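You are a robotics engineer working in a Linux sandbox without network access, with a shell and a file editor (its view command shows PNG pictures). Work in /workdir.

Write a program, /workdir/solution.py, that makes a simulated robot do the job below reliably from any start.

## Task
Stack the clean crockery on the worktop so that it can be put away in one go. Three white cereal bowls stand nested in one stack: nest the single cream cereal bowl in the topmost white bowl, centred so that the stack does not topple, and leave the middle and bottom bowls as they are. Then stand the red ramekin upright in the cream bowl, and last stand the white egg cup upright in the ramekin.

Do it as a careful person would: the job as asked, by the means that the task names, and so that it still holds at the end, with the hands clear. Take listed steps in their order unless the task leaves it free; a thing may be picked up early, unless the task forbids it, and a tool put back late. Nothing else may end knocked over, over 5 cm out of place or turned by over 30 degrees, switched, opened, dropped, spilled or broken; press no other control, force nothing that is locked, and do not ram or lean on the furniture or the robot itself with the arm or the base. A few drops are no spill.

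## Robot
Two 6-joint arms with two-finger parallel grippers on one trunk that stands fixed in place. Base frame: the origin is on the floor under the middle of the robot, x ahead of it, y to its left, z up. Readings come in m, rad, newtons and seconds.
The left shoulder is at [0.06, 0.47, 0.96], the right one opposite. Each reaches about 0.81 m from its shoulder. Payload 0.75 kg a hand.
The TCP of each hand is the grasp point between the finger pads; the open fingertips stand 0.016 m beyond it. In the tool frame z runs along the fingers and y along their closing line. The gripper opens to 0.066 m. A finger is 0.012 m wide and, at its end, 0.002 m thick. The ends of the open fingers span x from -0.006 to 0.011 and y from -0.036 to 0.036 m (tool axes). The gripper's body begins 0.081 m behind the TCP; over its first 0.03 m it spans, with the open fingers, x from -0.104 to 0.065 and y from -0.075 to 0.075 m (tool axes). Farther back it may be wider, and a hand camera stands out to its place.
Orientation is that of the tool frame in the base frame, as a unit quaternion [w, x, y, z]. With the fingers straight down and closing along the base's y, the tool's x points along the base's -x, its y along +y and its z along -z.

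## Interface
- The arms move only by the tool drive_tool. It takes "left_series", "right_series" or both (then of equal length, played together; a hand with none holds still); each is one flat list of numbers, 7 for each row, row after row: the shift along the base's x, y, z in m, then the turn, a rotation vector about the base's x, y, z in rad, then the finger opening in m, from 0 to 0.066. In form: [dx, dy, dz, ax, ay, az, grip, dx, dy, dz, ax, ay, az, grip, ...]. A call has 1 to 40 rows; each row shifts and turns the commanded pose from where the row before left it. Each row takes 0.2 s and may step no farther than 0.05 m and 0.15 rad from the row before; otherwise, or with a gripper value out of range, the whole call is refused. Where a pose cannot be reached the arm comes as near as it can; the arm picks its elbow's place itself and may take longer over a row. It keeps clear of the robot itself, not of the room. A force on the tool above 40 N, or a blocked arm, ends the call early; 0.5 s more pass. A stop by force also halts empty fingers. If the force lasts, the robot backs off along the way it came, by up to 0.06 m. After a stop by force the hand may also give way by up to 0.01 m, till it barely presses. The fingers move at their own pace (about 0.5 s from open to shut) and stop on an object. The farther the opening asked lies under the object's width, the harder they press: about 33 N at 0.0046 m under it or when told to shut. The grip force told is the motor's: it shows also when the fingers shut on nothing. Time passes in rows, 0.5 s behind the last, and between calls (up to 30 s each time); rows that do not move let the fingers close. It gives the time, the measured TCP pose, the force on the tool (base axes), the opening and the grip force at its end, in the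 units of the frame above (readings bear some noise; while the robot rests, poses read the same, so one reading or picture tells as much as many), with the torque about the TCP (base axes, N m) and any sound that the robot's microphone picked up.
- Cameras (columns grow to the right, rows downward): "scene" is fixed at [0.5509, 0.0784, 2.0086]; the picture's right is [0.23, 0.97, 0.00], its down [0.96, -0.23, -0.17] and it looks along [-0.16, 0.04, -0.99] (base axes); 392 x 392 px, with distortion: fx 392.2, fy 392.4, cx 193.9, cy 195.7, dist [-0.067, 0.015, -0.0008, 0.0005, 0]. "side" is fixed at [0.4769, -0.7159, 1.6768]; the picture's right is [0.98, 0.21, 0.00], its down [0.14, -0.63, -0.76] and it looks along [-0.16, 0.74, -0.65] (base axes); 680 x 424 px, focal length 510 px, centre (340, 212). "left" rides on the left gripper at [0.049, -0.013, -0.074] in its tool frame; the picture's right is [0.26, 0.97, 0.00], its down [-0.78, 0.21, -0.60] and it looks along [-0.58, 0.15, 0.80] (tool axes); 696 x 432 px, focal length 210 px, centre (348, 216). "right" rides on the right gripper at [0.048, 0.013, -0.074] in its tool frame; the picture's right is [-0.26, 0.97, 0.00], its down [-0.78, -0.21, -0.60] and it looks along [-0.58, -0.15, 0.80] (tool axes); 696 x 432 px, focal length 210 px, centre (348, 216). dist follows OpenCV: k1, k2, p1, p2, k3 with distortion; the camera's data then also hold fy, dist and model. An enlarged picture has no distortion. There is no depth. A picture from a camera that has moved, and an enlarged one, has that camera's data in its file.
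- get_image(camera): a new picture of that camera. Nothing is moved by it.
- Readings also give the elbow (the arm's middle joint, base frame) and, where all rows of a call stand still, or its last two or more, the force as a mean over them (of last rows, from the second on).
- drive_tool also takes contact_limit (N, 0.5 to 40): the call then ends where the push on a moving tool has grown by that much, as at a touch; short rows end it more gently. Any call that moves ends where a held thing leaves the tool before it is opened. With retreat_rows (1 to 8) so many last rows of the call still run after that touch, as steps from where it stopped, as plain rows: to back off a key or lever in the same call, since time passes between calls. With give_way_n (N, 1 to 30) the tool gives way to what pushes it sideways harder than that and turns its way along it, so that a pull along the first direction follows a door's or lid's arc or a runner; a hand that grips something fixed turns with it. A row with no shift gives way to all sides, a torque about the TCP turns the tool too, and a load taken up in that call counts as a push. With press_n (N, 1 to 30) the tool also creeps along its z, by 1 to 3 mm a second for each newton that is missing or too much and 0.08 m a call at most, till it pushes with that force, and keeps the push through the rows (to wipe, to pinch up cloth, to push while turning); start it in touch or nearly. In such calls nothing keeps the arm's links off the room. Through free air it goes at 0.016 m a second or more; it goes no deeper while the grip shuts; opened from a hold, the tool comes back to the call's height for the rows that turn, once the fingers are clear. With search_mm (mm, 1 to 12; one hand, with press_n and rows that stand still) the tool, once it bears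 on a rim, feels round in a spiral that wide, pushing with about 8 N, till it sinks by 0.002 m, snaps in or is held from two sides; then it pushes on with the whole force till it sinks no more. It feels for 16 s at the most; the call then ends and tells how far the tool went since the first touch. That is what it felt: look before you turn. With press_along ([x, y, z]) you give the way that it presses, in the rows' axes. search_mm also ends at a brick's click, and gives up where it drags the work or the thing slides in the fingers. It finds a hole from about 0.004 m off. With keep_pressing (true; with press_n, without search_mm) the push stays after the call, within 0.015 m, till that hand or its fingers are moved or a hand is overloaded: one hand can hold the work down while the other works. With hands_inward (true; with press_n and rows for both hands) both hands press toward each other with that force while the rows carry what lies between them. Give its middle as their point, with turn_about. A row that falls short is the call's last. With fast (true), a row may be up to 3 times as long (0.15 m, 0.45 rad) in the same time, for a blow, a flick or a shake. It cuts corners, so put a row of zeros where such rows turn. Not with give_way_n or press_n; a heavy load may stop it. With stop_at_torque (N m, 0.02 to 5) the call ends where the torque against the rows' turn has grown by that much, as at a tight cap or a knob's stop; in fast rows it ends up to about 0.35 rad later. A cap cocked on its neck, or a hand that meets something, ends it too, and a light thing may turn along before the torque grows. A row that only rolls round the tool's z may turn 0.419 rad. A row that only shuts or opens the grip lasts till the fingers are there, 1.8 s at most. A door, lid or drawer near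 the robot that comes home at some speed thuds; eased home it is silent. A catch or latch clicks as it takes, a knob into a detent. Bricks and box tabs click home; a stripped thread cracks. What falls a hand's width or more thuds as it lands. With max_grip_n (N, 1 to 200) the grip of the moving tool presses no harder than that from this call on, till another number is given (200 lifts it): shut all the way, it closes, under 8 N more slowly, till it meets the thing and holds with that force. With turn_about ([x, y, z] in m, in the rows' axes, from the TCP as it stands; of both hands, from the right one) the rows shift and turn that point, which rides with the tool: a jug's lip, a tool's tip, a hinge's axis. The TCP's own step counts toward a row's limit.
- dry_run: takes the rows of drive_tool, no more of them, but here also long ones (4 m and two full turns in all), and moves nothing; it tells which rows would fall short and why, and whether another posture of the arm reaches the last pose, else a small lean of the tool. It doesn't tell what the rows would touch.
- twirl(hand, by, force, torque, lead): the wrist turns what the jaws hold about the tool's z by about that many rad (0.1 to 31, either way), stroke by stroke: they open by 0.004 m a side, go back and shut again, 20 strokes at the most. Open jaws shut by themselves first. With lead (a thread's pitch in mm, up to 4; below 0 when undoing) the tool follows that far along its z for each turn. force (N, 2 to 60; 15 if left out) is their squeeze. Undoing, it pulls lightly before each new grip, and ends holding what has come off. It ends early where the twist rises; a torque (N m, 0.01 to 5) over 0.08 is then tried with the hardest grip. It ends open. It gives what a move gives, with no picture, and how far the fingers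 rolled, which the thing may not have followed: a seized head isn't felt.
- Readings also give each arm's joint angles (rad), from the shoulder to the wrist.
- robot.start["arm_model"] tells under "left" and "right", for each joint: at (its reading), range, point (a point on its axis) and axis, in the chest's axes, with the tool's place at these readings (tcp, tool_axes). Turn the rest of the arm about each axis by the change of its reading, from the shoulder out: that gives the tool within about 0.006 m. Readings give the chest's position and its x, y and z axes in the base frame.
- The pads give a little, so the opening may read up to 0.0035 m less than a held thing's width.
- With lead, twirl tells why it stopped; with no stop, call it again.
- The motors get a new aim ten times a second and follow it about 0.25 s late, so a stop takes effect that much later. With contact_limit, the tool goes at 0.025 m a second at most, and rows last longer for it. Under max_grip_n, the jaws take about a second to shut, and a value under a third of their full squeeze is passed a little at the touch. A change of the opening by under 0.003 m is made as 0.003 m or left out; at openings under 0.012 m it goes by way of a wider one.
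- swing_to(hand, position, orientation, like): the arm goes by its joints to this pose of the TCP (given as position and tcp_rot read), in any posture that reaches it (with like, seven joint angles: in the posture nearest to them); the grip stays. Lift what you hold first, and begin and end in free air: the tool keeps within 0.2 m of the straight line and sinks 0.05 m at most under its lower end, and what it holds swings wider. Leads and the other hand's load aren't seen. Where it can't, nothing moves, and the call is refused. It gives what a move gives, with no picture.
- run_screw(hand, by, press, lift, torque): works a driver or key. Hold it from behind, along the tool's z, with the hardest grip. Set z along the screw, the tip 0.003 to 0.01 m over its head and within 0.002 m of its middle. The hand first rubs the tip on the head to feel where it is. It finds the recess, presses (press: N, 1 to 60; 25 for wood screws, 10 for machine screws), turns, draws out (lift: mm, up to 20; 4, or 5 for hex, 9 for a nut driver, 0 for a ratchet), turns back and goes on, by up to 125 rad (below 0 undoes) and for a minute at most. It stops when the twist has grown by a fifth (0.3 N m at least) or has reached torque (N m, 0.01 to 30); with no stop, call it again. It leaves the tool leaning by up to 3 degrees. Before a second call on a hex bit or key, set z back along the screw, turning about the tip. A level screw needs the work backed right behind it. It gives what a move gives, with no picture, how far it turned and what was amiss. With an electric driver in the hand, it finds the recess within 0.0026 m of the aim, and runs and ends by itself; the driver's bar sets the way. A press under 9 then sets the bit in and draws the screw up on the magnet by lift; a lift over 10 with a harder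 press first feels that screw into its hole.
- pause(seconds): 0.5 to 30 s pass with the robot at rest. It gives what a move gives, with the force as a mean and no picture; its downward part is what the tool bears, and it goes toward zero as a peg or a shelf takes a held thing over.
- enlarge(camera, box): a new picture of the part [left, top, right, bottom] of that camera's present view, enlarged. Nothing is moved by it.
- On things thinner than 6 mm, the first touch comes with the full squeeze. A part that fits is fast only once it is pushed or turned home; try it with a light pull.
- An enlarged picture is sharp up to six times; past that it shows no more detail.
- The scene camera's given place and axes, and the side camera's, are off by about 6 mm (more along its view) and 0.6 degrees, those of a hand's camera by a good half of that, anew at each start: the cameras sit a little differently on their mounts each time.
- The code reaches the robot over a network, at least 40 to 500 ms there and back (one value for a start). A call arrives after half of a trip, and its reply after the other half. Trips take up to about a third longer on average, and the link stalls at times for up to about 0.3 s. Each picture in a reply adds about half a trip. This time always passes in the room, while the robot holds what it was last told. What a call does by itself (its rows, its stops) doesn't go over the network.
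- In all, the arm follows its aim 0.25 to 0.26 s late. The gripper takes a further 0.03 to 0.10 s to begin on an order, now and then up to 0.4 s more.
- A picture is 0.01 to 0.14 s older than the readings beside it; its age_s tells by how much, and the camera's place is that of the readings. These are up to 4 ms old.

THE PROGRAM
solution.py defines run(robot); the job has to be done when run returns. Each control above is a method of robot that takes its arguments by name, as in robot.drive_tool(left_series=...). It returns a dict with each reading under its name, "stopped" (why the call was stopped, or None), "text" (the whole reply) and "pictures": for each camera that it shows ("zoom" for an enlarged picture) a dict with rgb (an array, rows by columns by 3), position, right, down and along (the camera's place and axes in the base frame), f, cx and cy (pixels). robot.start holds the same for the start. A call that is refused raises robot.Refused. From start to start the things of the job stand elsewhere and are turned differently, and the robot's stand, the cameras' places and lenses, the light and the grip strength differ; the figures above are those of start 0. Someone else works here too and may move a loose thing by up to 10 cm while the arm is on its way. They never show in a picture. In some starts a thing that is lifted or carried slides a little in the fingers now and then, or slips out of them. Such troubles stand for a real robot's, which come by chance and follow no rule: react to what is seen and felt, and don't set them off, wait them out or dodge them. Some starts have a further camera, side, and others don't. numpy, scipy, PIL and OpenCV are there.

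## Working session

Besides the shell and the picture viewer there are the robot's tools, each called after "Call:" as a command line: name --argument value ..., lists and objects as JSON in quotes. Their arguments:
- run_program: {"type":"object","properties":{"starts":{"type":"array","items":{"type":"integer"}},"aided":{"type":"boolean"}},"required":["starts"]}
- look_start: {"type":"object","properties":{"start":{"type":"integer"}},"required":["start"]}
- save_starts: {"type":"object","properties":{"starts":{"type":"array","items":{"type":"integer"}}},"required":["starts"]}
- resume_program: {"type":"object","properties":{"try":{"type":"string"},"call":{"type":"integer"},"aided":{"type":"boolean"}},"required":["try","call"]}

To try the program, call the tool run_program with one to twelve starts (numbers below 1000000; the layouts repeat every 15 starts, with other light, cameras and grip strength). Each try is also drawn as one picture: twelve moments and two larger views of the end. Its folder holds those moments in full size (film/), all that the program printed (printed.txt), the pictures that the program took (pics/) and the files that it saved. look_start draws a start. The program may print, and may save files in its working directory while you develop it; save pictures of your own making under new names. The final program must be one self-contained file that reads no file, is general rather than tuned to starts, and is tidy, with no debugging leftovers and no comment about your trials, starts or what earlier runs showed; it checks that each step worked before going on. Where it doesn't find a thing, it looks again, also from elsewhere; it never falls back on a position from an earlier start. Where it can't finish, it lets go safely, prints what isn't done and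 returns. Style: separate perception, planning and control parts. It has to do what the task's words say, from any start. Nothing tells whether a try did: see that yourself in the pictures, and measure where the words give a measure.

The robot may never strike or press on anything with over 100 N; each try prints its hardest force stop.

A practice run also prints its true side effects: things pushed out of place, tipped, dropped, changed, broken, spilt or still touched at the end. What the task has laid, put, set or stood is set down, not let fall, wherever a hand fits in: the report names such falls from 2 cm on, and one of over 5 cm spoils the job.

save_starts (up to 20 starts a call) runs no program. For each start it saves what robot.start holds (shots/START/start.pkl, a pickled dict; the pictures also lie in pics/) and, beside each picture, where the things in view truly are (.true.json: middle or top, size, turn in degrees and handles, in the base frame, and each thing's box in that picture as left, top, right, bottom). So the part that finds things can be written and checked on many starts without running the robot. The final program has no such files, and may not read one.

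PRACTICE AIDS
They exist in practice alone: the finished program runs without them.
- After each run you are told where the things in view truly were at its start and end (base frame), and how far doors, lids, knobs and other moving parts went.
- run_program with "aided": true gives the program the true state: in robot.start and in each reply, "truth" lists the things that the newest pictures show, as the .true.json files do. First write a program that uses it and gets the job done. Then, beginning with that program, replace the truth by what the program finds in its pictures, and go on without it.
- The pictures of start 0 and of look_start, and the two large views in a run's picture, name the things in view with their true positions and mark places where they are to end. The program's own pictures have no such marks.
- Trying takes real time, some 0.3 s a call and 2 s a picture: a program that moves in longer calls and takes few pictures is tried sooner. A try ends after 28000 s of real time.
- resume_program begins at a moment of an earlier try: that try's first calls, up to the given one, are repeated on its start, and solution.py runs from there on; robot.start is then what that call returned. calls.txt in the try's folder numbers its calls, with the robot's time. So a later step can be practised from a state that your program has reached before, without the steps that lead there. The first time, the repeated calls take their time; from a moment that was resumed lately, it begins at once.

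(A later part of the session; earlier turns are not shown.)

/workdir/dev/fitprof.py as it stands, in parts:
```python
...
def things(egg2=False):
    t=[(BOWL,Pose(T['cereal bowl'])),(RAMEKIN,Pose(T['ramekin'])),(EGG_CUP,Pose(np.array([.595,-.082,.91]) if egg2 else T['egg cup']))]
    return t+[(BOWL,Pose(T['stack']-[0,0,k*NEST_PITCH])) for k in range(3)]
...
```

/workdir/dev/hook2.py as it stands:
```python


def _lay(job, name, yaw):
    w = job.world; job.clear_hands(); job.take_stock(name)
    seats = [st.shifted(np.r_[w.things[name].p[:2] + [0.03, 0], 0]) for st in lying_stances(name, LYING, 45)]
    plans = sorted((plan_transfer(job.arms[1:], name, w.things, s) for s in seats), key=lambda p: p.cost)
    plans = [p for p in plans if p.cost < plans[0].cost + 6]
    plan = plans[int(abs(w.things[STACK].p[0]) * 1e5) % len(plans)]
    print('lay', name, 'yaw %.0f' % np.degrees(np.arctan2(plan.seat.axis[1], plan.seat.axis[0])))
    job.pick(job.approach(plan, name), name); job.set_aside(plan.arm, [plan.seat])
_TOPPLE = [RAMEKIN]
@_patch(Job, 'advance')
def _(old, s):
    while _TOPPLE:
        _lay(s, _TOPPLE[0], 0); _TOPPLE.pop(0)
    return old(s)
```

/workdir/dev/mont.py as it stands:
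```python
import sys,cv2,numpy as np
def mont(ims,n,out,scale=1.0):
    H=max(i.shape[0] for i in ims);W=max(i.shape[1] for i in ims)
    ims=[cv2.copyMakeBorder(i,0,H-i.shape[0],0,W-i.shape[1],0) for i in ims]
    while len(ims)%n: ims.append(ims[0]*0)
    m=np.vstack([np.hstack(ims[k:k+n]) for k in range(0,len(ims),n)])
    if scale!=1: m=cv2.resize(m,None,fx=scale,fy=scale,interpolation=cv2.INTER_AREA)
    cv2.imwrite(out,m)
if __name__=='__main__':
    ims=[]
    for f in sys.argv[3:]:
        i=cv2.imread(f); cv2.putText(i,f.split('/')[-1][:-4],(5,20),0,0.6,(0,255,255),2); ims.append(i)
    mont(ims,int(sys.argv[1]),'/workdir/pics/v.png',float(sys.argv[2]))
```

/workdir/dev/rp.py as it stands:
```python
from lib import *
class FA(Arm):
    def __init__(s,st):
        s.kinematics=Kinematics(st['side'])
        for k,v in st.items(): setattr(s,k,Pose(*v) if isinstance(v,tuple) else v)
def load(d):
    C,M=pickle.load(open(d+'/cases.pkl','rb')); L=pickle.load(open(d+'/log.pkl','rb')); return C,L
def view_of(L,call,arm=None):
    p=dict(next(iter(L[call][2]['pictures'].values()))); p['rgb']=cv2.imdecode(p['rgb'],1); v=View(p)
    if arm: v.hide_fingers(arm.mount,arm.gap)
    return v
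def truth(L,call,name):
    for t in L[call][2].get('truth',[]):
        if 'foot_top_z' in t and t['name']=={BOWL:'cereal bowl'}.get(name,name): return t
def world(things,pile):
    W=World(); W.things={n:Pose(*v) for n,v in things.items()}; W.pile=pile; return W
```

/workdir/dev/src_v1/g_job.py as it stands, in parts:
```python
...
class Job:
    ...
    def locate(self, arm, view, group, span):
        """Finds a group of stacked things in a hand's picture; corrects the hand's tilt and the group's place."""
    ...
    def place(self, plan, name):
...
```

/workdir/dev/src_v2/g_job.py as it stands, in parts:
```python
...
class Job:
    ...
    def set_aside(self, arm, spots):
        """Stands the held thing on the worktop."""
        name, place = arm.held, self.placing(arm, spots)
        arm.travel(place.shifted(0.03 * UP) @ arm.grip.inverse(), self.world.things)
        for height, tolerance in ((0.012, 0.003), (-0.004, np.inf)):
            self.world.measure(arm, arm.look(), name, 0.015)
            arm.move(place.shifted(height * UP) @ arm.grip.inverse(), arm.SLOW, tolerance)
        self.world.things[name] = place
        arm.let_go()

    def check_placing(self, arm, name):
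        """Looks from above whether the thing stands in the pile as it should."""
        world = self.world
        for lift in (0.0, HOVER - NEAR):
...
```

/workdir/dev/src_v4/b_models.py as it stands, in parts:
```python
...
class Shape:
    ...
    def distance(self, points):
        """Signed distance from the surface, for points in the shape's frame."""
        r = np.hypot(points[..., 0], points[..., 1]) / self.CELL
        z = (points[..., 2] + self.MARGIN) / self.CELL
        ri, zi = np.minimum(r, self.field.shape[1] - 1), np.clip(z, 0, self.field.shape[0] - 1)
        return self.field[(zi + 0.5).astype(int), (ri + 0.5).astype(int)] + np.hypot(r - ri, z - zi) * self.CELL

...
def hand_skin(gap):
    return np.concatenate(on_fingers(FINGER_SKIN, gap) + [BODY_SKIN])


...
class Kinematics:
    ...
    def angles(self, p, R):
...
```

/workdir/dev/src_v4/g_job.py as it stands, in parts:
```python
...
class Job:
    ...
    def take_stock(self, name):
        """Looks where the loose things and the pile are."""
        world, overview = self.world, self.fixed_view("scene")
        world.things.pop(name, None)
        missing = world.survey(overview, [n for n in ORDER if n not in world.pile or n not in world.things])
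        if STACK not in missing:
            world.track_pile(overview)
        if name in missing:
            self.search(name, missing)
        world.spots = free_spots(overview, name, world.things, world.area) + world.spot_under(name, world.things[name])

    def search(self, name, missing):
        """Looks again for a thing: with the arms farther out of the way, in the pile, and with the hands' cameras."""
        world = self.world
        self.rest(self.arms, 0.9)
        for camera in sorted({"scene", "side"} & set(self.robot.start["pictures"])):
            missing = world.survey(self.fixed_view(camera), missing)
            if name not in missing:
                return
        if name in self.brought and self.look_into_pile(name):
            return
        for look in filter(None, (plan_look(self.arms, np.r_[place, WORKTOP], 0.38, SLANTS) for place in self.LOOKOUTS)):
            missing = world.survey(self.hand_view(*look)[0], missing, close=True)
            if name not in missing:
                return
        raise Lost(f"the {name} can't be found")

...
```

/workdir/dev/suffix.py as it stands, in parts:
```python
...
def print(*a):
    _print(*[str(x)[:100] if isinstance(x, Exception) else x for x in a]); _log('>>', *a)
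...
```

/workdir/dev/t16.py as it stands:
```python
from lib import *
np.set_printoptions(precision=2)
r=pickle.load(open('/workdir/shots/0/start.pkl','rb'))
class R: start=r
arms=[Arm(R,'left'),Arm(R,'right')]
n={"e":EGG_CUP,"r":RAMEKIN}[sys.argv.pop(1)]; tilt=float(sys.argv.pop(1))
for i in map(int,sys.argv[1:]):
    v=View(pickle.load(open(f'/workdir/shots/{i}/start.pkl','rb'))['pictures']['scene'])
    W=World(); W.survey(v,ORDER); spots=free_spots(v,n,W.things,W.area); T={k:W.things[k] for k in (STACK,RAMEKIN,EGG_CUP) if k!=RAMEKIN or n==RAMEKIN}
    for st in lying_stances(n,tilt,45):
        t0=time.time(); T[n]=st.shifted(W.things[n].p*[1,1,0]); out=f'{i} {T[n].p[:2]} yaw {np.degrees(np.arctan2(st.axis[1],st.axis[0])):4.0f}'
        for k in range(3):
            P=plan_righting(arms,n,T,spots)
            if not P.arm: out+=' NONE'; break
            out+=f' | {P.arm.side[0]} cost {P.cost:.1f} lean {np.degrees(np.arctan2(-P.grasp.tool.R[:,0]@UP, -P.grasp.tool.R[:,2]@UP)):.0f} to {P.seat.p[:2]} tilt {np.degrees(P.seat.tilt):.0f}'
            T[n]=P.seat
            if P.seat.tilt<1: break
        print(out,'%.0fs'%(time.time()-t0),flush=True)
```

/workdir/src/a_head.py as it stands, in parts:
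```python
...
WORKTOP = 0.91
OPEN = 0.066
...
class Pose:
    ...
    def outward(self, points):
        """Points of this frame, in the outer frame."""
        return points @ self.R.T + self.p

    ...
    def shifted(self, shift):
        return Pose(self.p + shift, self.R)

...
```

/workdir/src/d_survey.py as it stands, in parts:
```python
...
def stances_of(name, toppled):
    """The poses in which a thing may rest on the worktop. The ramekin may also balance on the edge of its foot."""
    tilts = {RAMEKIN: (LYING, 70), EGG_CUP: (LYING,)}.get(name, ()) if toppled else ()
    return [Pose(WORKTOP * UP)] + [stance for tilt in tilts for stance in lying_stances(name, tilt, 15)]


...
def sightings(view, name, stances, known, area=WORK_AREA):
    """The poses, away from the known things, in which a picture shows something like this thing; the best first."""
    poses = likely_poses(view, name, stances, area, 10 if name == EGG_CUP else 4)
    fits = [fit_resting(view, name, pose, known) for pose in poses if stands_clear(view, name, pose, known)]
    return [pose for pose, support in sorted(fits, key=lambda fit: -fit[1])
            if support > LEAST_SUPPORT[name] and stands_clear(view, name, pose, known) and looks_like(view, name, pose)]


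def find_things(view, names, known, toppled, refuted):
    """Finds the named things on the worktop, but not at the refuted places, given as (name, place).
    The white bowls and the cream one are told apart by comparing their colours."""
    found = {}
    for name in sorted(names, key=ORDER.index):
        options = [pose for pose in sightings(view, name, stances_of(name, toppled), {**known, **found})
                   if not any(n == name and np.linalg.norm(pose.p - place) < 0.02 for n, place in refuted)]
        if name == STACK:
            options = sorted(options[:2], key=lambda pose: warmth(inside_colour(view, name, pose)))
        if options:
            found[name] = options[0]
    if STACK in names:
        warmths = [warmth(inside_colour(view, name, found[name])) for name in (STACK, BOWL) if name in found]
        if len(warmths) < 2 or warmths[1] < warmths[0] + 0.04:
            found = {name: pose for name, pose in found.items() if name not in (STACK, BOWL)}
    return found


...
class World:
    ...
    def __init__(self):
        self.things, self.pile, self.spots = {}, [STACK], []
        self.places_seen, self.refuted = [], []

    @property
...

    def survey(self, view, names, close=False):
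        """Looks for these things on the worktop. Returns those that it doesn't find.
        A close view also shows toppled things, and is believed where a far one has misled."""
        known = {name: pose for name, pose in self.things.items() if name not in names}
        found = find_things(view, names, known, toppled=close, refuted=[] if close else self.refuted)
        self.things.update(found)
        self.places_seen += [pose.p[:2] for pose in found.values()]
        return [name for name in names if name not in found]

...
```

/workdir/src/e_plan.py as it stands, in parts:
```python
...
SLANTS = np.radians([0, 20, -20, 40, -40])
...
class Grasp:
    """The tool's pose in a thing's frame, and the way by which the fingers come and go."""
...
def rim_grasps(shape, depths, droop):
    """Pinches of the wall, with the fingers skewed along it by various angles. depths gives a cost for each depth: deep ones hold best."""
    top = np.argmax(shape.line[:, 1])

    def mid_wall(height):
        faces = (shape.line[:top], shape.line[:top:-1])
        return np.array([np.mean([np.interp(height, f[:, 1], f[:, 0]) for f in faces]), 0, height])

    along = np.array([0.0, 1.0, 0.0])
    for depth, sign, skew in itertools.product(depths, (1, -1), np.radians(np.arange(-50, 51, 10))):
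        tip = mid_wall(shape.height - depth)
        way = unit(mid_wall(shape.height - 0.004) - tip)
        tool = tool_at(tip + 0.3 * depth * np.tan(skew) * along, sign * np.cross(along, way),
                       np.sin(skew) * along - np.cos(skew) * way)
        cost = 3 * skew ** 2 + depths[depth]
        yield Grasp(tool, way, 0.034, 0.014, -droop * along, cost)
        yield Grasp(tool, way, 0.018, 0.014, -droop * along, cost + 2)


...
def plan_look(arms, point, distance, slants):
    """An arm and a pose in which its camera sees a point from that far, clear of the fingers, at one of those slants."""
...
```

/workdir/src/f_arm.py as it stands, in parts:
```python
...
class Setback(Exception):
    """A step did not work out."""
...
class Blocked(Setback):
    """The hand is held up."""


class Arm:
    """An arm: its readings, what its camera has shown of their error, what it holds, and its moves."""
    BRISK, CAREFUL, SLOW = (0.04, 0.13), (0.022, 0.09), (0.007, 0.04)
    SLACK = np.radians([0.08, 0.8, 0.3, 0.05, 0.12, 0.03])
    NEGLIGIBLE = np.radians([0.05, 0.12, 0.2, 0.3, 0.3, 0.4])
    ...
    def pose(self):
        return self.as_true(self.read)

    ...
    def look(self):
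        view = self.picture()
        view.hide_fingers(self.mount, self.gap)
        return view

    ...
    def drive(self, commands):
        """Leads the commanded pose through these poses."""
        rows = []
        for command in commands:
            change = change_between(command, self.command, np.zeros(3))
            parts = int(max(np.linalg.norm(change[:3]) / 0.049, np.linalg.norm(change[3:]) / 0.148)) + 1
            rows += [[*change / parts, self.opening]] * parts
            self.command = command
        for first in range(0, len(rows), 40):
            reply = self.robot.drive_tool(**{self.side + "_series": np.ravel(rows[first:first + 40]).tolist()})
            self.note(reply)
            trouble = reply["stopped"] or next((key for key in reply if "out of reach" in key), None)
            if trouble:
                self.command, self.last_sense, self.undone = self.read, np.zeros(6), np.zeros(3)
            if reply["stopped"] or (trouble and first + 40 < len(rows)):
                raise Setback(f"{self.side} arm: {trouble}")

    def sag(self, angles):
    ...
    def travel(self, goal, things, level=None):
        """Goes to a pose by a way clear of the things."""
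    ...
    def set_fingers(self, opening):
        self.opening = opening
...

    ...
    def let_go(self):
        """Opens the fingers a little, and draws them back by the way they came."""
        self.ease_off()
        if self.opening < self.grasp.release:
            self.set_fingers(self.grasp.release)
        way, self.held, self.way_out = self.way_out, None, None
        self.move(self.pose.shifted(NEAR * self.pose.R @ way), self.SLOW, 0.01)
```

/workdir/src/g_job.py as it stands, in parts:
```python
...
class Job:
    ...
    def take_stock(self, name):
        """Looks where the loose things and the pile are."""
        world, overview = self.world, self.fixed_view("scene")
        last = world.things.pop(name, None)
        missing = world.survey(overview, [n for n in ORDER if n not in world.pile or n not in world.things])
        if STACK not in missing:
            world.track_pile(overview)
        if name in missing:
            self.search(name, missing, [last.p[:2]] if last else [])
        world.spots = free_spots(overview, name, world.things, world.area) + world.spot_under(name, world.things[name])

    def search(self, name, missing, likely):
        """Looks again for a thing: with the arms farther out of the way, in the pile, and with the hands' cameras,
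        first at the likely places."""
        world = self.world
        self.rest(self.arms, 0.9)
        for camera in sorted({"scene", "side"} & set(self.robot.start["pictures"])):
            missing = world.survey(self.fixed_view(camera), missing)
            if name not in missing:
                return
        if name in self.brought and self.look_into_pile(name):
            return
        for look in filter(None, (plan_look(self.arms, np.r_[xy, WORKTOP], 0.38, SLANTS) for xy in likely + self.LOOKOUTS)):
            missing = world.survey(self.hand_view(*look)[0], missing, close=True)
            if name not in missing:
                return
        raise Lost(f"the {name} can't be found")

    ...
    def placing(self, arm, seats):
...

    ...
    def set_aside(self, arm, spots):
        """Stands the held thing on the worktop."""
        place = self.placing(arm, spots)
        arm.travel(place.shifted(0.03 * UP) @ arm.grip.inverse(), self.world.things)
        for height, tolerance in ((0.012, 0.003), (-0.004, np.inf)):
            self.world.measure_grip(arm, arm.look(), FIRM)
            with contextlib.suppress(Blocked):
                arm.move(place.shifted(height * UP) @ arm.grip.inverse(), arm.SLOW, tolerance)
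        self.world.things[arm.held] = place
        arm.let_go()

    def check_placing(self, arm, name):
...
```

```bash
cd /workdir && (timeout 570 python3 dev/t7.py > /tmp/t7_before.txt 2>&1 &) ; sleep 3; python3 - <<'E'
def sub(f,a,b):
    s=open(f).read(); assert s.count(a)==1,(f,a,s.count(a)); open(f,'w').write(s.replace(a,b))
sub('src/e_plan.py','''        cost = 3 * skew ** 2 + depths[depth]
        yield Grasp(tool, way, 0.034, 0.014, -droop * along, cost)
        yield Grasp(tool, way, 0.018, 0.014, -droop * along, cost + 2)
''','''        rooms = {opening: shape.distance(tool.outward(hand_skin(opening))).min() for opening in (0.034, 0.018)}
        cost = 3 * skew ** 2 + depths[depth] + 300 * max(0.012 - rooms[0.034], 0)
        for opening, extra in ((0.034, 0), (0.018, 2)):
            if rooms[opening] > 0.004:
                yield Grasp(tool, way, opening, 0.014, -droop * along, cost + extra)
''')
sub('src/e_plan.py','''    """Pinches of the wall, with the fingers skewed along it by various angles. depths gives a cost for each depth: deep ones hold best."""''',
'''    """Pinches of the wall, with the fingers skewed along it as far as its curve leaves them room.
    depths gives a cost for each depth: deep ones hold best."""''')
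E
timeout 570 python3 dev/t7.py > /tmp/t7_after.txt 2>&1; sleep 5; paste -d'|' <(cut -d' ' -f1-9 /tmp/t7_before.txt | sed 's/egg c/egg/') <(sed 's/egg c/egg/' /tmp/t7_after.txt | cut -d' ' -f1-22 | sed 's/at .*span/span/; s/rise.*//; s/RELAY.*/RELAY/' ) | awk -F'|' '{split($1,a," "); split($2,b," "); s=(a[6]==b[6]&&a[8]==b[8])?"":"  <= was " a[6] " " a[8]; print $2 s}'
```

```text
0 cream l cost 1.4 d18 skew -0/-1 open 34 span 0.404 0.516 room 45 5 10 3s 
0 ramek r cost 6.2 d18 skew +20/+1 open 34 span 0.406 0.576 room 20 5 12 10s 
0 egg r cost 2.1 d19 skew -40/-1 open 66 span 0.477 0.532 room 40 6 12 1s 
1 cream r cost 3.5 d18 skew +10/+1 open 34 span 0.565 0.421 room 29 4 4 0s 
1 ramek r cost 1.2 d26 skew -0/+1 open 34 span 0.312 0.503 room 19 5 5 1s 
1 egg r cost 2.0 d19 skew -40/-1 open 66 span 0.420 0.418 room 29 6 10 0s 
2 cream l cost 0.5 d21 skew +0/-1 open 34 span 0.509 0.525 room 42 44 10 4s RELAY
2 cream r cost 1.8 d18 skew -10/+1 open 34 span 0.543 0.439 room 23 4 0 0s 
2 ramek r cost 2.4 d26 skew +0/+1 open 34 span 0.445 0.517 room 19 5 10 0s 
2 egg r cost 1.9 d19 skew -40/-1 open 66 span 0.510 0.432 room 34 6 12 0s 
3 cream l cost 1.2 d21 skew -20/-1 open 34 span 0.544 0.475 room 40 42 9 4s RELAY
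3 cream r cost 2.1 d18 skew -10/+1 open 34 span 0.533 0.529 room 44 4 0 0s 
3 ramek r cost 6.8 d18 skew +20/+1 open 34 span 0.350 0.581 room 25 5 9 6s 
3 egg r cost 2.3 d19 skew -40/-1 open 66 span 0.510 0.539 room 40 6 12 0s 
4 cream l cost 2.5 d18 skew -10/-1 open 34 span 0.464 0.551 room 44 4 10 0s 
4 ramek r cost 1.5 d26 skew +0/+1 open 34 span 0.317 0.528 room 19 5 12 0s 
4 egg r cost 0.9 d22 skew +15/-1 open 66 span 0.493 0.528 room 39 6 12 0s 
5 cream l cost 2.4 d18 skew -10/-1 open 34 span 0.476 0.549 room 22 4 9 0s 
5 ramek r cost 4.9 d18 skew +20/+1 open 34 span 0.324 0.558 room 25 5 11 6s 
5 egg r cost 2.1 d19 skew -40/-1 open 66 span 0.524 0.510 room 40 6 12 0s 
6 cream r cost 2.6 d18 skew -10/+1 open 34 span 0.553 0.420 room 14 4 3 0s 
6 ramek r cost 1.4 d26 skew +0/+1 open 34 span 0.331 0.497 room 19 5 1 0s 
6 egg r cost 0.6 d22 skew +15/-1 open 66 span 0.433 0.505 room 36 6 2 0s 
7 cream l cost 1.4 d18 skew +0/-1 open 34 span 0.435 0.511 room 45 5 8 0s 
7 ramek r cost 6.7 d18 skew +20/+1 open 34 span 0.349 0.581 room 25 5 8 6s 
7 egg r cost 5.3 d19 skew -40/-1 open 66 span 0.531 0.537 room 2 6 12 4s 
8 cream l cost 1.4 d18 skew -0/-1 open 34 span 0.442 0.455 room 41 5 7 0s 
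8 ramek r cost 8.7 d18 skew +30/+1 open 34 span 0.317 0.567 room 24 6 10 9s 
8 egg r cost 3.2 d19 skew +40/-1 open 66 span 0.454 0.546 room 24 6 12 0s 
9 cream r cost 1.8 d18 skew -10/+1 open 34 span 0.538 0.368 room 44 4 12 0s 
9 ramek r cost 1.5 d26 skew -0/+1 open 34 span 0.293 0.445 room 19 5 10 0s 
9 egg r cost 1.3 d22 skew +5/-1 open 66 span 0.538 0.484 room 26 6 12 0s 
10 cream l cost 0.4 d21 skew -0/-1 open 34 span 0.471 0.492 room 42 44 11 5s RELAY
10 cream r cost 2.6 d18 skew -10/+1 open 34 span 0.554 0.453 room 20 4 0 0s 
10 ramek r cost 1.4 d26 skew +0/+1 open 34 span 0.353 0.518 room 19 5 12 0s 
10 egg r cost 0.7 d22 skew +15/-1 open 66 span 0.495 0.519 room 39 6 12 0s 
11 cream l cost 5.7 d18 skew -30/-1 open 34 span 0.464 0.573 room 43 2 7 2s 
11 ramek r cost 11.4 d18 skew +30/+1 open 34 span 0.399 0.593 room 24 6 8 5s   <= was  
11 egg r cost 3.6 d18 skew -45/+1 open 66 span 0.426 0.555 room 36 6 10 2s   <= was  
12 cream l cost 1.8 d18 skew -10/-1 open 34 span 0.433 0.523 room 44 4 9 0s   <= was  
12 ramek r cost 4.5 d22 skew +10/+1 open 34 span 0.358 0.577 room 22 6 9 5s   <= was  
12 egg r cost 1.6 d20 skew -35/+1 open 66 span 0.485 0.523 room 40 6 12 0s   <= was  
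13 cream l cost 0.6 d21 skew -0/-1 open 34 span 0.532 0.457 room 42 44 5 2s RELAY  <= was  
13 cream r cost 1.4 d18 skew +0/+1 open 34 span 0.521 0.432 room 37 5 0 0s   <= was  
13 ramek r cost 1.5 d26 skew -0/+1 open 34 span 0.342 0.493 room 19 5 6 0s   <= was  
13 egg r cost 0.5 d22 skew +15/-1 open 66 span 0.492 0.500 room 39 6 10 0s   <= was  
14 cream l cost 0.4 d21 skew -0/-1 open 34 span 0.512 0.463 room 42 44 12 4s RELAY  <= was  
14 cream r cost 2.2 d18 skew -0/+1 open 34 span 0.555 0.437 room 30 5 0 0s   <= was  
14 ramek r cost 3.3 d18 skew -10/+1 open 34 span 0.380 0.478 room 26 6 12 0s   <= was  
14 egg r cost 1.0 d22 skew +15/-1 open 66 span 0.543 0.498 room 39 6 12 0s   <= was  
```

```bash
cd /workdir && awk '/t425 PICK/,/t531 PICK/' runs/016_start12/dev.txt | grep -v "^   #" | sed 's/fits [0-9]* //; s/gap .* F/F/' | cut -c1-200 | head -32; ls runs/016_start12/f06*.jpg | tr '\n' ' ' | sed 's#runs/016_start12/##g'
```

```text
>> t425 PICK ramekin right cost 3.2 depth 26 skew -40 RELAY
P54 locate True ramek 0.95/199 offset [-15.5   2.   -2.4] change [-1.9 -0.   0.5] twist [1.9 0.2 1.6] 
P55 locate True ramek 0.95/199 offset [-15.8   1.9  -2.2] change [-0.3 -0.1  0.2] twist [1.9 0.  1.6] 
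P56 locate True ramek 0.63/240 offset [-3.9  2.4 -5.8] change [11.9  0.5 -3.5] twist [ 3.2 -0.9  2. ] 
P57 locate True ramek 0.86/279 offset [-5.2 -1.1 -3.2] change [-1.3 -3.5  2.5] twist [3.6 1.3 1.9] 
P58 locate True ramek 0.59/269 offset [ 1.6 -0.1 -5.7] change [ 6.8  1.  -2.4] twist [4.7 0.5 2. ] 
P59 locate True ramek 0.84/280 offset [-0.6 -1.9 -3.5] change [-2.2 -1.8  2.1] twist [5.4 2.6 1.9] 
P60 grip False ramek 0.55/207 centre [ 271.9 -197.1  933. ] tilt 0.0 slid [0. 0. 0.] [0. 0. 0.] depth 23.2 TRUE [ 260. -189.  933.] tilt 10
>> Setback: the ramekin doesn't sit in the hand as it should
P61 grip False ramek 0.55/207 centre [ 271.9 -197.1  933. ] tilt 0.0 slid [0. 0. 0.] [0. 0. 0.] depth 23.2 TRUE [ 260. -189.  933.] tilt 10
P62 grip False ramek 0.43/189 centre [ 271.9 -197.1  933. ] tilt 0.0 slid [0. 0. 0.] [0. 0. 0.] depth 23.2 TRUE [ 262. -187.  962.] tilt 10
P63 grip False ramek 0.42/199 centre [ 271.9 -197.1  933. ] tilt 0.0 slid [0. 0. 0.] [0. 0. 0.] depth 23.2 TRUE [ 263. -187.  947.] tilt 10
P64 survey missing [] {'cream': [399.0, 230.0, 0], 'ramek': [495.0, -240.0, 0], 'egg c': [537.0, -182.0, 0]} ['TRUE [410. 232. 944.] tilt 0', 'TRUE [ 509. -238.  933.] tilt 180', 'TRUE [ 549. -180.  9
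>> lay ramekin yaw 135
P65 locate True ramek 0.62/138 offset [-12.5  -9.3  -0.3] change [-11.9  -7.4   3.2] twist [ 4.7 -1.9  2. ] 
P66 locate True ramek 0.67/129 offset [-15.7  -7.5   2.2] change [-3.2  1.8  2.5] twist [ 3.8 -3.2  2.1] 
>> t497 PICK ramekin right cost 2.9 depth 26 skew -40 RELAY
P67 locate True ramek 0.74/187 offset [-16.7  -4.5   3.6] change [-1.   3.   1.4] twist [ 3.3 -3.4  2.2] 
P68 locate True ramek 0.77/195 offset [-16.6  -4.6   3.8] change [ 0.2 -0.   0.2] twist [ 3.2 -3.4  2.2] 
>> Setback: right arm: stopped in row 7 (right hand): the force on the tool passed its limit at 44 N (the readings are from after the stop); the commanded pose is now the measured one
P69 survey missing [] {'cream': [399.0, 230.0, 0], 'ramek': [502.0, -236.0, 0], 'egg c': [538.0, -181.0, 0]} ['', '', '']
>> lay ramekin yaw -135
P70 locate True ramek 0.78/148 offset [-17.1  -3.7   2.4] change [-0.5  0.9 -1.4] twist [ 3.  -4.1  2.2] 
>> t531 PICK ramekin right cost 2.8 depth 26 skew -40 RELAY
f060_meas.jpg f061_meas.jpg f062_meas.jpg f063_meas.jpg f065_loc.jpg f066_loc.jpg f067_loc.jpg f068_loc.jpg 
```

```bash
cd /workdir && python3 dev/mont.py 2 0.9 runs/016_start12/f065_loc.jpg runs/016_start12/f067_loc.jpg; awk '/^P63/,/^P64/' runs/016_start12/dev.txt | cut -c1-170;  awk '/^P61/,/^P63/' runs/016_start12/dev.txt | cut -c1-170
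```

```text
P63 grip False ramek 0.42/199 fits 6 centre [ 271.9 -197.1  933. ] tilt 0.0 slid [0. 0. 0.] [0. 0. 0.] depth 23.2 TRUE [ 263. -187.  947.] tilt 10
   #224 t468 r rows 7 want [ -1.2  -0.1 -17.6] miss [-0.1  1.3  5. ]  [ 284.4 -156.7  946.8] gap 8.8 f 24 F [ 0.  9. 14.]  
   #225 t470 r rows 3 d [0. 0. 0.] [0. 0. 0.] g14 -> [ 284.2 -156.4  947. ] gap 13.6 f 0 F [-0. -3. -0.]  
   #226 t473 r rows 10 want [ 2.1  2.2 39.9] miss [ -0.4   0.8 -10.9]  [ 285.9 -153.4  976. ] gap 14.3 f 1 F [  0.  -1. -12.]  
   #227 t475 r rows 6 want [ 0.4 -0.8 10.9] miss [-0.2  0.1  0.1]  [ 286.1 -154.1  987. ] gap 14.3 f 1 F [  2.   0. -12.]  
   #228 t482 r rows 32 want [   0.4 -386.   182.4] miss [-2.  -4.2  5.1]  [ 284.5 -544.3 1174.5] gap 13.6 f 0 F [ 6. -0.  4.]  ['heard:thud']
P64 survey missing [] {'cream': [399.0, 230.0, 0], 'ramek': [495.0, -240.0, 0], 'egg c': [537.0, -182.0, 0]} ['TRUE [410. 232. 944.] tilt 0', 'TRUE [ 509. -238.  933.] ti
P61 grip False ramek 0.55/207 fits 6 centre [ 271.9 -197.1  933. ] tilt 0.0 slid [0. 0. 0.] [0. 0. 0.] depth 23.2 TRUE [ 260. -189.  933.] tilt 10
   #220 t459 r rows 6 want [ 7.2 -1.  30.5] miss [-0.1  0.6 -1. ]  [ 284.4 -157.4  974.8] gap 8.8 f 24 F [ -5. -16.  -4.]  
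P62 grip False ramek 0.43/189 fits 6 centre [ 271.9 -197.1  933. ] tilt 0.0 slid [0. 0. 0.] [0. 0. 0.] depth 23.2 TRUE [ 262. -187.  962.] tilt 10
   #222 t464 r rows 7 want [  0.1   0.4 -16.9] miss [0.8 1.2 1.8]  [ 285.3 -156.8  959.6] gap 8.8 f 23 F [1. 4. 4.]  
P63 grip False ramek 0.42/199 fits 6 centre [ 271.9 -197.1  933. ] tilt 0.0 slid [0. 0. 0.] [0. 0. 0.] depth 23.2 TRUE [ 263. -187.  947.] tilt 10
```

View /workdir/pics/v.png

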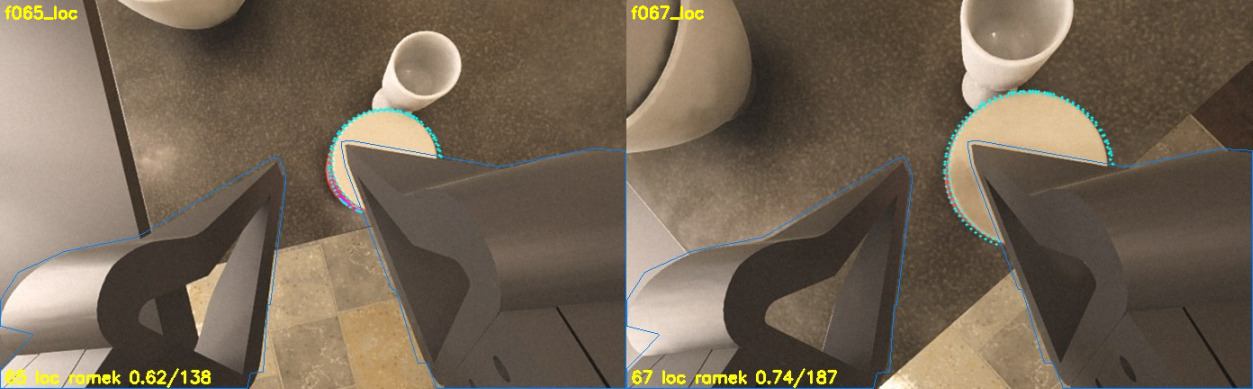

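```bash
cd /workdir && python3 - <<'E'
def sub(f,a,b):
    s=open(f).read(); assert s.count(a)==1,(f,a,s.count(a)); open(f,'w').write(s.replace(a,b))
sub('src/f_arm.py','''            self.set_fingers(self.grasp.release)
''','''            self.set_fingers(np.clip(self.gap + 0.009, self.grasp.release, OPEN))
''')
sub('src/f_arm.py','''    """The hand is held up."""
''','''    """The hand is held up."""


class Overload(Setback):
    """The robot has stopped a move because of its force."""
    weight = 3
''')
sub('src/f_arm.py','''                raise Setback(f"{self.side} arm: {trouble}")
''','''                raise (Overload if "force" in trouble else Setback)(f"{self.side} arm: {trouble}")
''')
sub('src/g_job.py','''        place = self.placing(arm, spots)
        arm.travel(place.shifted(0.03''','''        name, place = arm.held, self.placing(arm, spots)
        arm.travel(place.shifted(0.03''')
sub('src/g_job.py','''        self.world.things[arm.held] = place
        arm.let_go()
''','''        self.world.things[name] = place
        arm.let_go()
        if not self.world.locate(arm, arm.look(), [name], 0.02):
            arm.set_fingers(OPEN)
            raise Setback(f"the {name} doesn't stand where it was put")
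''')
E
timeout 550 python3 dev/t16.py r 86.5 10 2>&1 | cut -c1-200; ./mk.sh dev/hook2.py
```

```text
10 [ 0.37 -0.35] yaw    0 | r cost 9.9 lean 0 to [ 0.51 -0.04] tilt 86 | l cost 10.2 lean 40 to [ 0.5  -0.02] tilt 0 17s
10 [ 0.37 -0.37] yaw   45 | r cost 9.1 lean 0 to [ 0.51 -0.04] tilt 86 | l cost 10.2 lean 40 to [ 0.5  -0.02] tilt 0 13s
10 [ 0.39 -0.37] yaw   90 | r cost 8.9 lean 0 to [ 0.51 -0.04] tilt 86 | l cost 10.2 lean 40 to [ 0.5  -0.02] tilt 0 13s
10 [ 0.41 -0.37] yaw  135 | r cost 9.6 lean 40 to [ 0.56 -0.13] tilt 0 5s
10 [ 0.41 -0.35] yaw  180 | r cost 6.8 lean 40 to [ 0.56 -0.13] tilt 0 6s
10 [ 0.41 -0.33] yaw -135 | r cost 7.1 lean 40 to [ 0.56 -0.13] tilt 0 5s
10 [ 0.39 -0.33] yaw  -90 | r cost 6.7 lean 40 to [ 0.56 -0.13] tilt 0 5s
10 [ 0.37 -0.33] yaw  -45 | r cost 9.8 lean 40 to [ 0.56 -0.13] tilt 0 6s
```

Call:
run_program --starts '[12,6,5]' --aided true

```text
start 12: the program ran to its end; ended at 347 s after 156 calls; force stops 0; side effects: none; picture: runs/017_start12/film.png
truly, at the start (base frame, m): cereal bowl middle [0.41, 0.232, 0.944], turned 54.0 degrees; cereal bowl top [0.39, -0.015, 0.967], turned -90.0 degrees; ramekin middle [0.326, -0.232, 0.933], turned 171.0 degrees; bowl top [0.41, 0.232, 0.918], turned 54.0 degrees; egg cup middle [0.549, -0.18, 0.941], turned 103.0 degrees; ramekin top [0.326, -0.232, 0.918], turned 171.0 degrees; right hotplate lid middle [0.567, 0.725, 0.904], turned to -0.0 degrees (shut 0.0, open 88.0)
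truly, at the end (base frame, m): cereal bowl middle [0.389, -0.014, 1.018], turned 12.0 degrees; cereal bowl top [0.39, -0.015, 0.967], turned -90.0 degrees; ramekin middle [0.39, -0.013, 1.022], turned -80.0 degrees; bowl top [0.389, -0.014, 0.992], turned 12.0 degrees; egg cup middle [0.39, -0.011, 1.038], turned 122.0 degrees; ramekin top [0.39, -0.012, 1.007], turned -80.0 degrees; right hotplate lid middle [0.567, 0.725, 0.904], turned to -0.0 degrees (shut 0.0, open 88.0)
truly, parts that move: right hotplate lid turns from 0 (shut) to 88 (open) degrees: -0 at the start, -0 to -0 on the way, -0 at the end; salt mill head turns from 0 (shut) to 360 (open) degrees: 0 at the start, 0 to 0 on the way, 0 at the end
lay ramekin yaw 180
t17 PICK ramekin right cost 6.8 depth 22 skew 40 RELAY
t76 PICK cream bowl left cost 1.8 depth 18 skew -0
Setback: the cream bowl is no longer before the fingers
t95 PICK cream bowl left cost 1.8 depth 18 skew -10
t185 PICK ramekin right cost 6.6 depth 22 skew 40 RELAY
t194 slid [ 1.2  0.5 -0.2] [-2.5 -5.4  1.2] depth 21.1
t238 PICK ramekin right cost 4.6 depth 18 skew 20
t291 PICK egg cup right cost 1.9 depth 19 skew -40
Done: all is stacked.
end t347 calls 157 pictures 67 cpu 87

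start 6: the program ran to its end; ended at 853 s after 342 calls; force stops 1, the hardest at 40 N; side effects: egg cup broken; picture: runs/017_start6/film.png
truly, at the start (base frame, m): cereal bowl middle [0.498, -0.007, 0.944], turned 139.0 degrees; cereal bowl top [0.44, -0.212, 0.967], turned -90.0 degrees; ramekin middle [0.379, -0.402, 0.933], turned 175.0 degrees; bowl top [0.498, -0.007, 0.918], turned 139.0 degrees; egg cup middle [0.487, -0.392, 0.941], turned -129.0 degrees; ramekin top [0.379, -0.402, 0.918], turned 175.0 degrees; cereal bowl middle [0.44, -0.212, 0.993], turned -90.0 degrees; cereal bowl middle [0.44, -0.212, 0.969], turned -90.0 degrees; cereal bowl middle [0.44, -0.212, 0.944], turned -90.0 degrees; right hotplate lid middle [0.617, 0.575, 0.904], turned to -0.0 degrees (shut 0.0, open 88.0)
truly, at the end (base frame, m): cereal bowl middle [0.441, -0.211, 1.018], turned -159.0 degrees; cereal bowl top [0.442, -0.209, 0.967], turned -90.0 degrees; ramekin middle [0.441, -0.211, 1.022], turned -139.0 degrees; bowl top [0.441, -0.211, 0.992], turned -159.0 degrees; egg cup middle [7.988, -30.1, -60.03], turned 156.0 degrees; ramekin top [0.441, -0.211, 1.007], turned -139.0 degrees; cereal bowl middle [0.442, -0.209, 0.993], turned -90.0 degrees; cereal bowl middle [0.441, -0.211, 0.969], turned -90.0 degrees; right hotplate lid middle [0.617, 0.575, 0.904], turned to -0.0 degrees (shut 0.0, open 88.0); cereal bowl middle [0.441, -0.211, 0.944], turned -90.0 degrees
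truly, parts that move: right hotplate lid turns from 0 (shut) to 88 (open) degrees: -0 at the start, -0 to -0 on the way, -0 at the end; right unit top drawer slides from 0 (shut) to 420 (open) mm: 0 at the start, 0 to 0 on the way, 0 at the end; right unit middle drawer slides from 0 (shut) to 420 (open) mm: 0 at the start, 0 to 0 on the way, 0 at the end; salt mill head turns from 0 (shut) to 360 (open) degrees: 0 at the start, 0 to 0 on the way, 0 at the end; pepper mill head turns from 0 (shut) to 360 (open) degrees: -0 at the start, -0 to -0 on the way, -0 at the end
lay ramekin yaw 180
t18 PICK ramekin right cost 7.0 depth 22 skew 40 RELAY
Setback: the ramekin is no longer before the fingers
lay ramekin yaw 180
t39 PICK ramekin right cost 7.2 depth 18 skew 40 RELAY
Setback: the ramekin doesn't stand where it was put
lay ramekin yaw -45
t95 PICK ramekin right cost 9.3 depth 22 skew 40 RELAY
Setback: the ramekin doesn't sit in the hand as it should
lay ramekin yaw -45
t150 PICK ramekin right cost 10.2 depth 22 skew 40 RELAY
t206 PICK cream bowl right cost 2.5 depth 18 skew -10
t221 slid [-2.8  0.1 16.4] [-14.6  -1.1  -2.4] depth 2.0
Setback: the cream bowl has slid down the fingers
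Setback: right arm: stopped in row 8 (right hand): the held thing left the tool; the commanded pose is now th
t247 PICK cream bowl right cost 1.2 depth 18 skew -0
t257 slid [-1.2  2.1  7.2] [-6.8 -0.4 -1.7] depth 11.4
Setback: the cream bowl has slid down the fingers
t294 PICK cream bowl right cost 1.2 depth 18 skew -0
t386 PICK ramekin right cost 10.7 depth 22 skew 40 RELAY
t440 PICK ramekin left cost 0.7 depth 26 skew 20 RELAY
t482 PICK ramekin right cost 1.6 depth 26 skew -0
Setback: left arm: stopped in row 6 (left hand): the force on the tool passed its limit at 40 N (the readings
Setback: the egg cup is not where it was
Setback: the egg cup is not where it was
Setback: no hand can take the egg cup where it is
Not done: the egg cup is not on the pile.
end t853 calls 343 pictures 128 cpu 292

start 5: the program ran to its end; ended at 322 s after 165 calls; force stops 0; side effects: none; picture: runs/017_start5/film.png
truly, at the start (base frame, m): cereal bowl middle [0.472, 0.166, 0.944], turned 4.0 degrees; cereal bowl top [0.423, -0.03, 0.967], turned -90.0 degrees; ramekin middle [0.349, -0.268, 0.933], turned 63.0 degrees; bowl top [0.472, 0.166, 0.918], turned 4.0 degrees; egg cup middle [0.606, -0.161, 0.941], turned 97.0 degrees; ramekin top [0.349, -0.268, 0.918], turned 63.0 degrees; right hotplate lid middle [0.567, 0.625, 0.904], turned to -0.0 degrees (shut 0.0, open 88.0)
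truly, at the end (base frame, m): cereal bowl middle [0.423, -0.028, 1.018], turned -35.0 degrees; cereal bowl top [0.423, -0.03, 0.967], turned -90.0 degrees; ramekin middle [0.423, -0.028, 1.022], turned 39.0 degrees; bowl top [0.423, -0.028, 0.992], turned -35.0 degrees; egg cup middle [0.424, -0.025, 1.038], turned 117.0 degrees; ramekin top [0.423, -0.028, 1.007], turned 39.0 degrees; right hotplate lid middle [0.567, 0.625, 0.904], turned to -0.0 degrees (shut 0.0, open 88.0)
truly, parts that move: right hotplate lid turns from 0 (shut) to 88 (open) degrees: -0 at the start, -0 to -0 on the way, -0 at the end; salt mill head turns from 0 (shut) to 360 (open) degrees: 0 at the start, 0 to 0 on the way, 0 at the end
lay ramekin yaw -135
t17 PICK ramekin right cost 7.0 depth 22 skew 40 RELAY
t71 PICK cream bowl left cost 2.1 depth 18 skew -10
t162 PICK ramekin right cost 7.2 depth 18 skew 40 RELAY
t214 PICK ramekin right cost 5.9 depth 18 skew 20
t264 PICK egg cup right cost 2.1 depth 19 skew -40
Done: all is stacked.
end t322 calls 166 pictures 69 cpu 87
```

```bash
cd /workdir && cat > dev/t30.py <<'E'
from rp import *
d='/workdir/runs/'+sys.argv[1]; L=pickle.load(open(d+'/log.pkl','rb')); last={}
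for i,(n,k,r) in enumerate(L):
    if r.get('heard'): print(i,'heard',r['heard'])
    for t in r.get('truth',[]) if r.get('pictures') else []:
        if t['name'] in sys.argv[2:] and ('foot_top_z' in t or 'top' in t):
            key=t['name']+('t' if 'top' in t else ''); c=np.array(t.get('centre',t.get('top')))*1e3
            if t['name']=='cereal bowl' and 'top' not in t: continue
            if key not in last or np.linalg.norm(c-last[key])>1.5: print(i,'t%.0f'%r['time'],key,c,t.get('tilt')); last[key]=c
E
python3 dev/t30.py 017_start6 "egg cup" "cereal bowl" | head -20; grep -n "passed its limit" -B6 runs/017_start6/dev.txt | cut -c1-200 | head -20
```

```text
0 t0 cereal bowlt [ 440. -212.  967.] None
0 t0 egg cup [ 487. -392.  941.] 0
293-   #259 t522 r rows 7 want [ 0.  0. 45.] miss [ 1.4  1.6 -1. ]  [ 400.1 -188.4 1129.5] gap 14.2 f 0 F [-16. -13. -15.]  
294-P103 locate True white 0.98/56 cream 0.99/112 fits 1 offset [-7.8  3.7 -1.5] change [-0.7 -0.7 -0.9] twist [-1.8  1.1  2.9] 
295-P103 measure True ramek 0.85/176 fits 1 centre [ 431.4 -203.  1026.8] tilt 0.4 off seat [0.2 0.3 2.1] TRUE [ 441. -211. 1022.] tilt 1
296-   #261 t527 r rows 17 want [-113.1 -351.7   39.5] miss [ 2.3  2.5 -0.6]  [ 288.8 -537.6 1168.8] gap 14.2 f 0 F [10. -2. 10.]  
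297-P104 survey missing [] {'egg c': [724.0, 164.0, 0]} ['']
298-   #263 t537 l rows 29 want [ 432.3 -386.1 -118.6] miss [ 0.3  4.3 12.4]  [ 721.6  156.8 1065.2] gap 66.0 f 0 F [-16.   5.  -2.]  
299:   #264 t539 l rows 6 d [-4.2 -3.9  3.5] [-0.9 -1.4  0. ] g66 -> [ 722.2  153.5 1035.2] gap 66.0 f 0 F [-17.   6.  -5.] stopped in row 6 (left hand): the force on the tool passed its limit at 40 N
300:>> Setback: left arm: stopped in row 6 (left hand): the force on the tool passed its limit at 40 N (the readings are from after the stop); the commanded pose is now the measured oneTraceback (most recent call last):
  File "/workdir/dev/t30.py", line 9, in <module>
    if key not in last or np.linalg.norm(c-last[key])>1.5: print(i,'t%.0f'%r['time'],key,c,t.get('tilt')); last[key]=c
                                                                           ~^^^^^^^^
KeyError: 'time'
```

View /workdir/runs/017_start6/film.png

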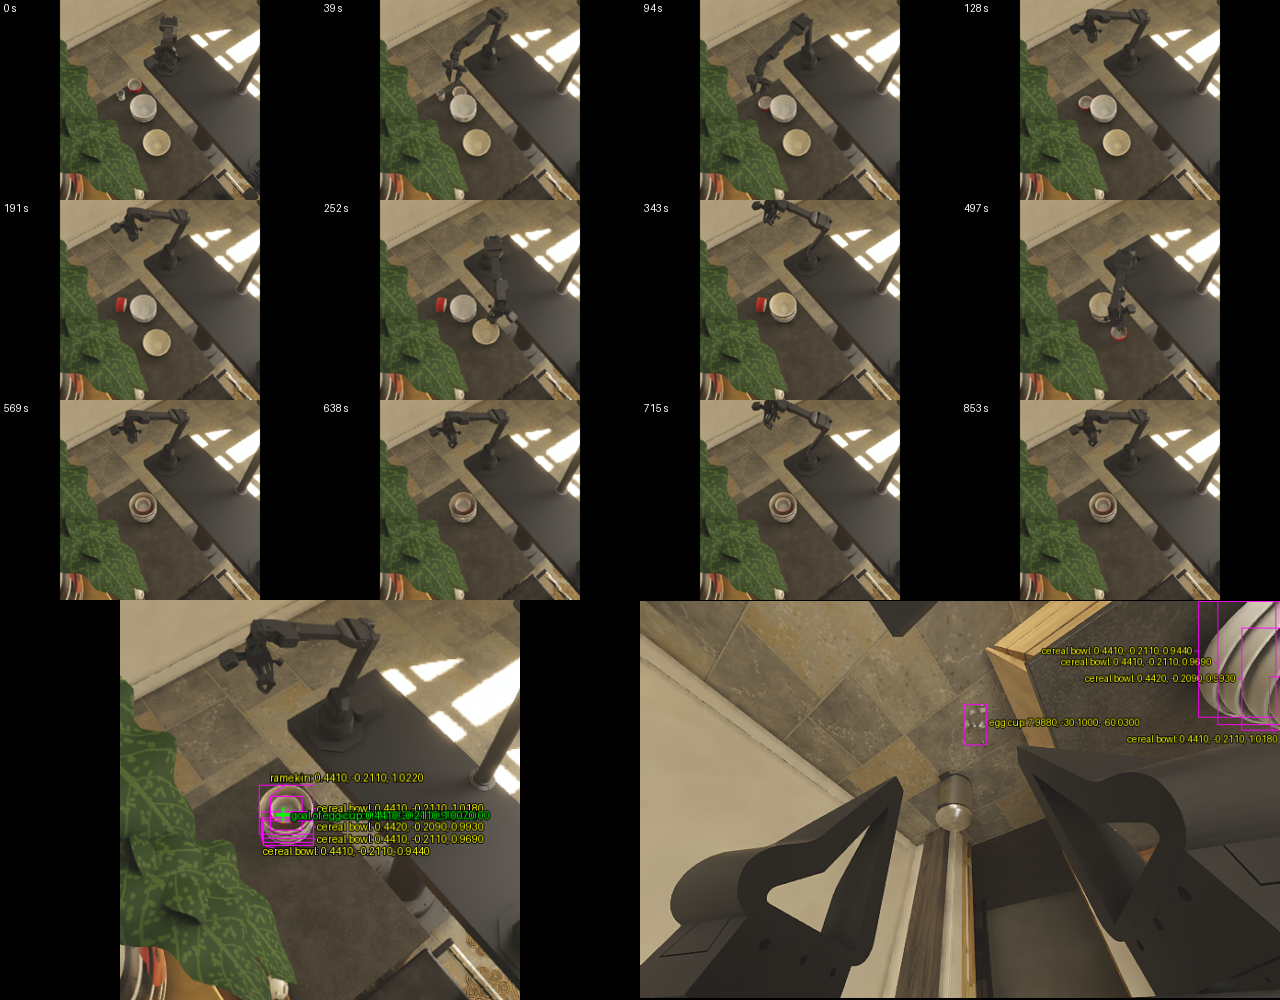

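```bash
cd /workdir && sed -i "s/'t%.0f'%r\['time'\],//" dev/t30.py && python3 - <<'E'
def sub(f,a,b):
    s=open(f).read(); assert s.count(a)==1,(f,a,s.count(a)); open(f,'w').write(s.replace(a,b))
sub('src/d_survey.py','''def find_things(view, names, known, toppled, refuted):
    """Finds the named things on the worktop, but not at the refuted places, given as (name, place).
''','''def find_things(view, names, known, toppled, credible):
    """Finds the named things on the worktop, in poses for which credible(name, pose) holds.
''')
sub('src/d_survey.py','''        options = [pose for pose in sightings(view, name, stances_of(name, toppled), {**known, **found})
                   if not any(n == name and np.linalg.norm(pose.p - place) < 0.02 for n, place in refuted)]
''','''        options = [pose for pose in sightings(view, name, stances_of(name, toppled), {**known, **found}) if credible(name, pose)]
''')
sub('src/d_survey.py','''        self.places_seen, self.refuted = [], []
''','''        self.places_seen, self.refuted, self.forgotten = [], [], {}
''')
sub('src/d_survey.py','''    def survey(self, view, names, close=False):
''','''    def forget(self, name):
        if name in self.things:
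            self.forgotten[name] = self.things.pop(name)

    def last_pose(self, name):
        return self.things.get(name) or self.forgotten.get(name)

    def is_credible(self, name, pose):
        """Whether a far sighting is to be believed: not a long way from the thing's last place, nor where a close look has failed."""
        last = self.last_pose(name) or pose
        return (np.linalg.norm((pose.p - last.p)[:2]) < 0.25
                and not any(n == name and np.linalg.norm(pose.p - place) < 0.02 for n, place in self.refuted))

    def survey(self, view, names, close=False):
''')
sub('src/d_survey.py','''toppled=close, refuted=[] if close else self.refuted)''','''close, lambda name, pose: close or self.is_credible(name, pose))''')
sub('src/g_job.py','''        last = world.things.pop(name, None)
''','''        world.forget(name)
''')
sub('src/g_job.py','''            self.search(name, missing, [last.p[:2]] if last else [])
''','''            self.search(name, missing)
''')
sub('src/g_job.py','''    def search(self, name, missing, likely):
        """Looks again for a thing: with the arms farther out of the way, in the pile, and with the hands' cameras,
        first at the likely places."""
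        world = self.world
''','''    def search(self, name, missing):
        """Looks again for a thing: with the arms farther out of the way, in the pile, and with the hands' cameras,
        first where it was last."""
        world, last = self.world, self.world.last_pose(name)
''')
sub('src/g_job.py','''        for look in filter(None, (plan_look(self.arms, np.r_[xy, WORKTOP], 0.38, SLANTS) for xy in likely + self.LOOKOUTS)):
''','''        places = ([last.p[:2]] if last else []) + self.LOOKOUTS
        for look in filter(None, (plan_look(self.arms, np.r_[place, WORKTOP], 0.38, SLANTS) for place in places)):
''')
E
./mk.sh; python3 dev/t30.py 017_start6 "egg cup" "cereal bowl" | head
```

```text
0 cereal bowlt [ 440. -212.  967.] None
0 egg cup [ 487. -392.  941.] 0
26 cereal bowlt [ 441. -209.  967.] None
31 heard crash
32 egg cup [  7988. -30100. -60030.] 168
```

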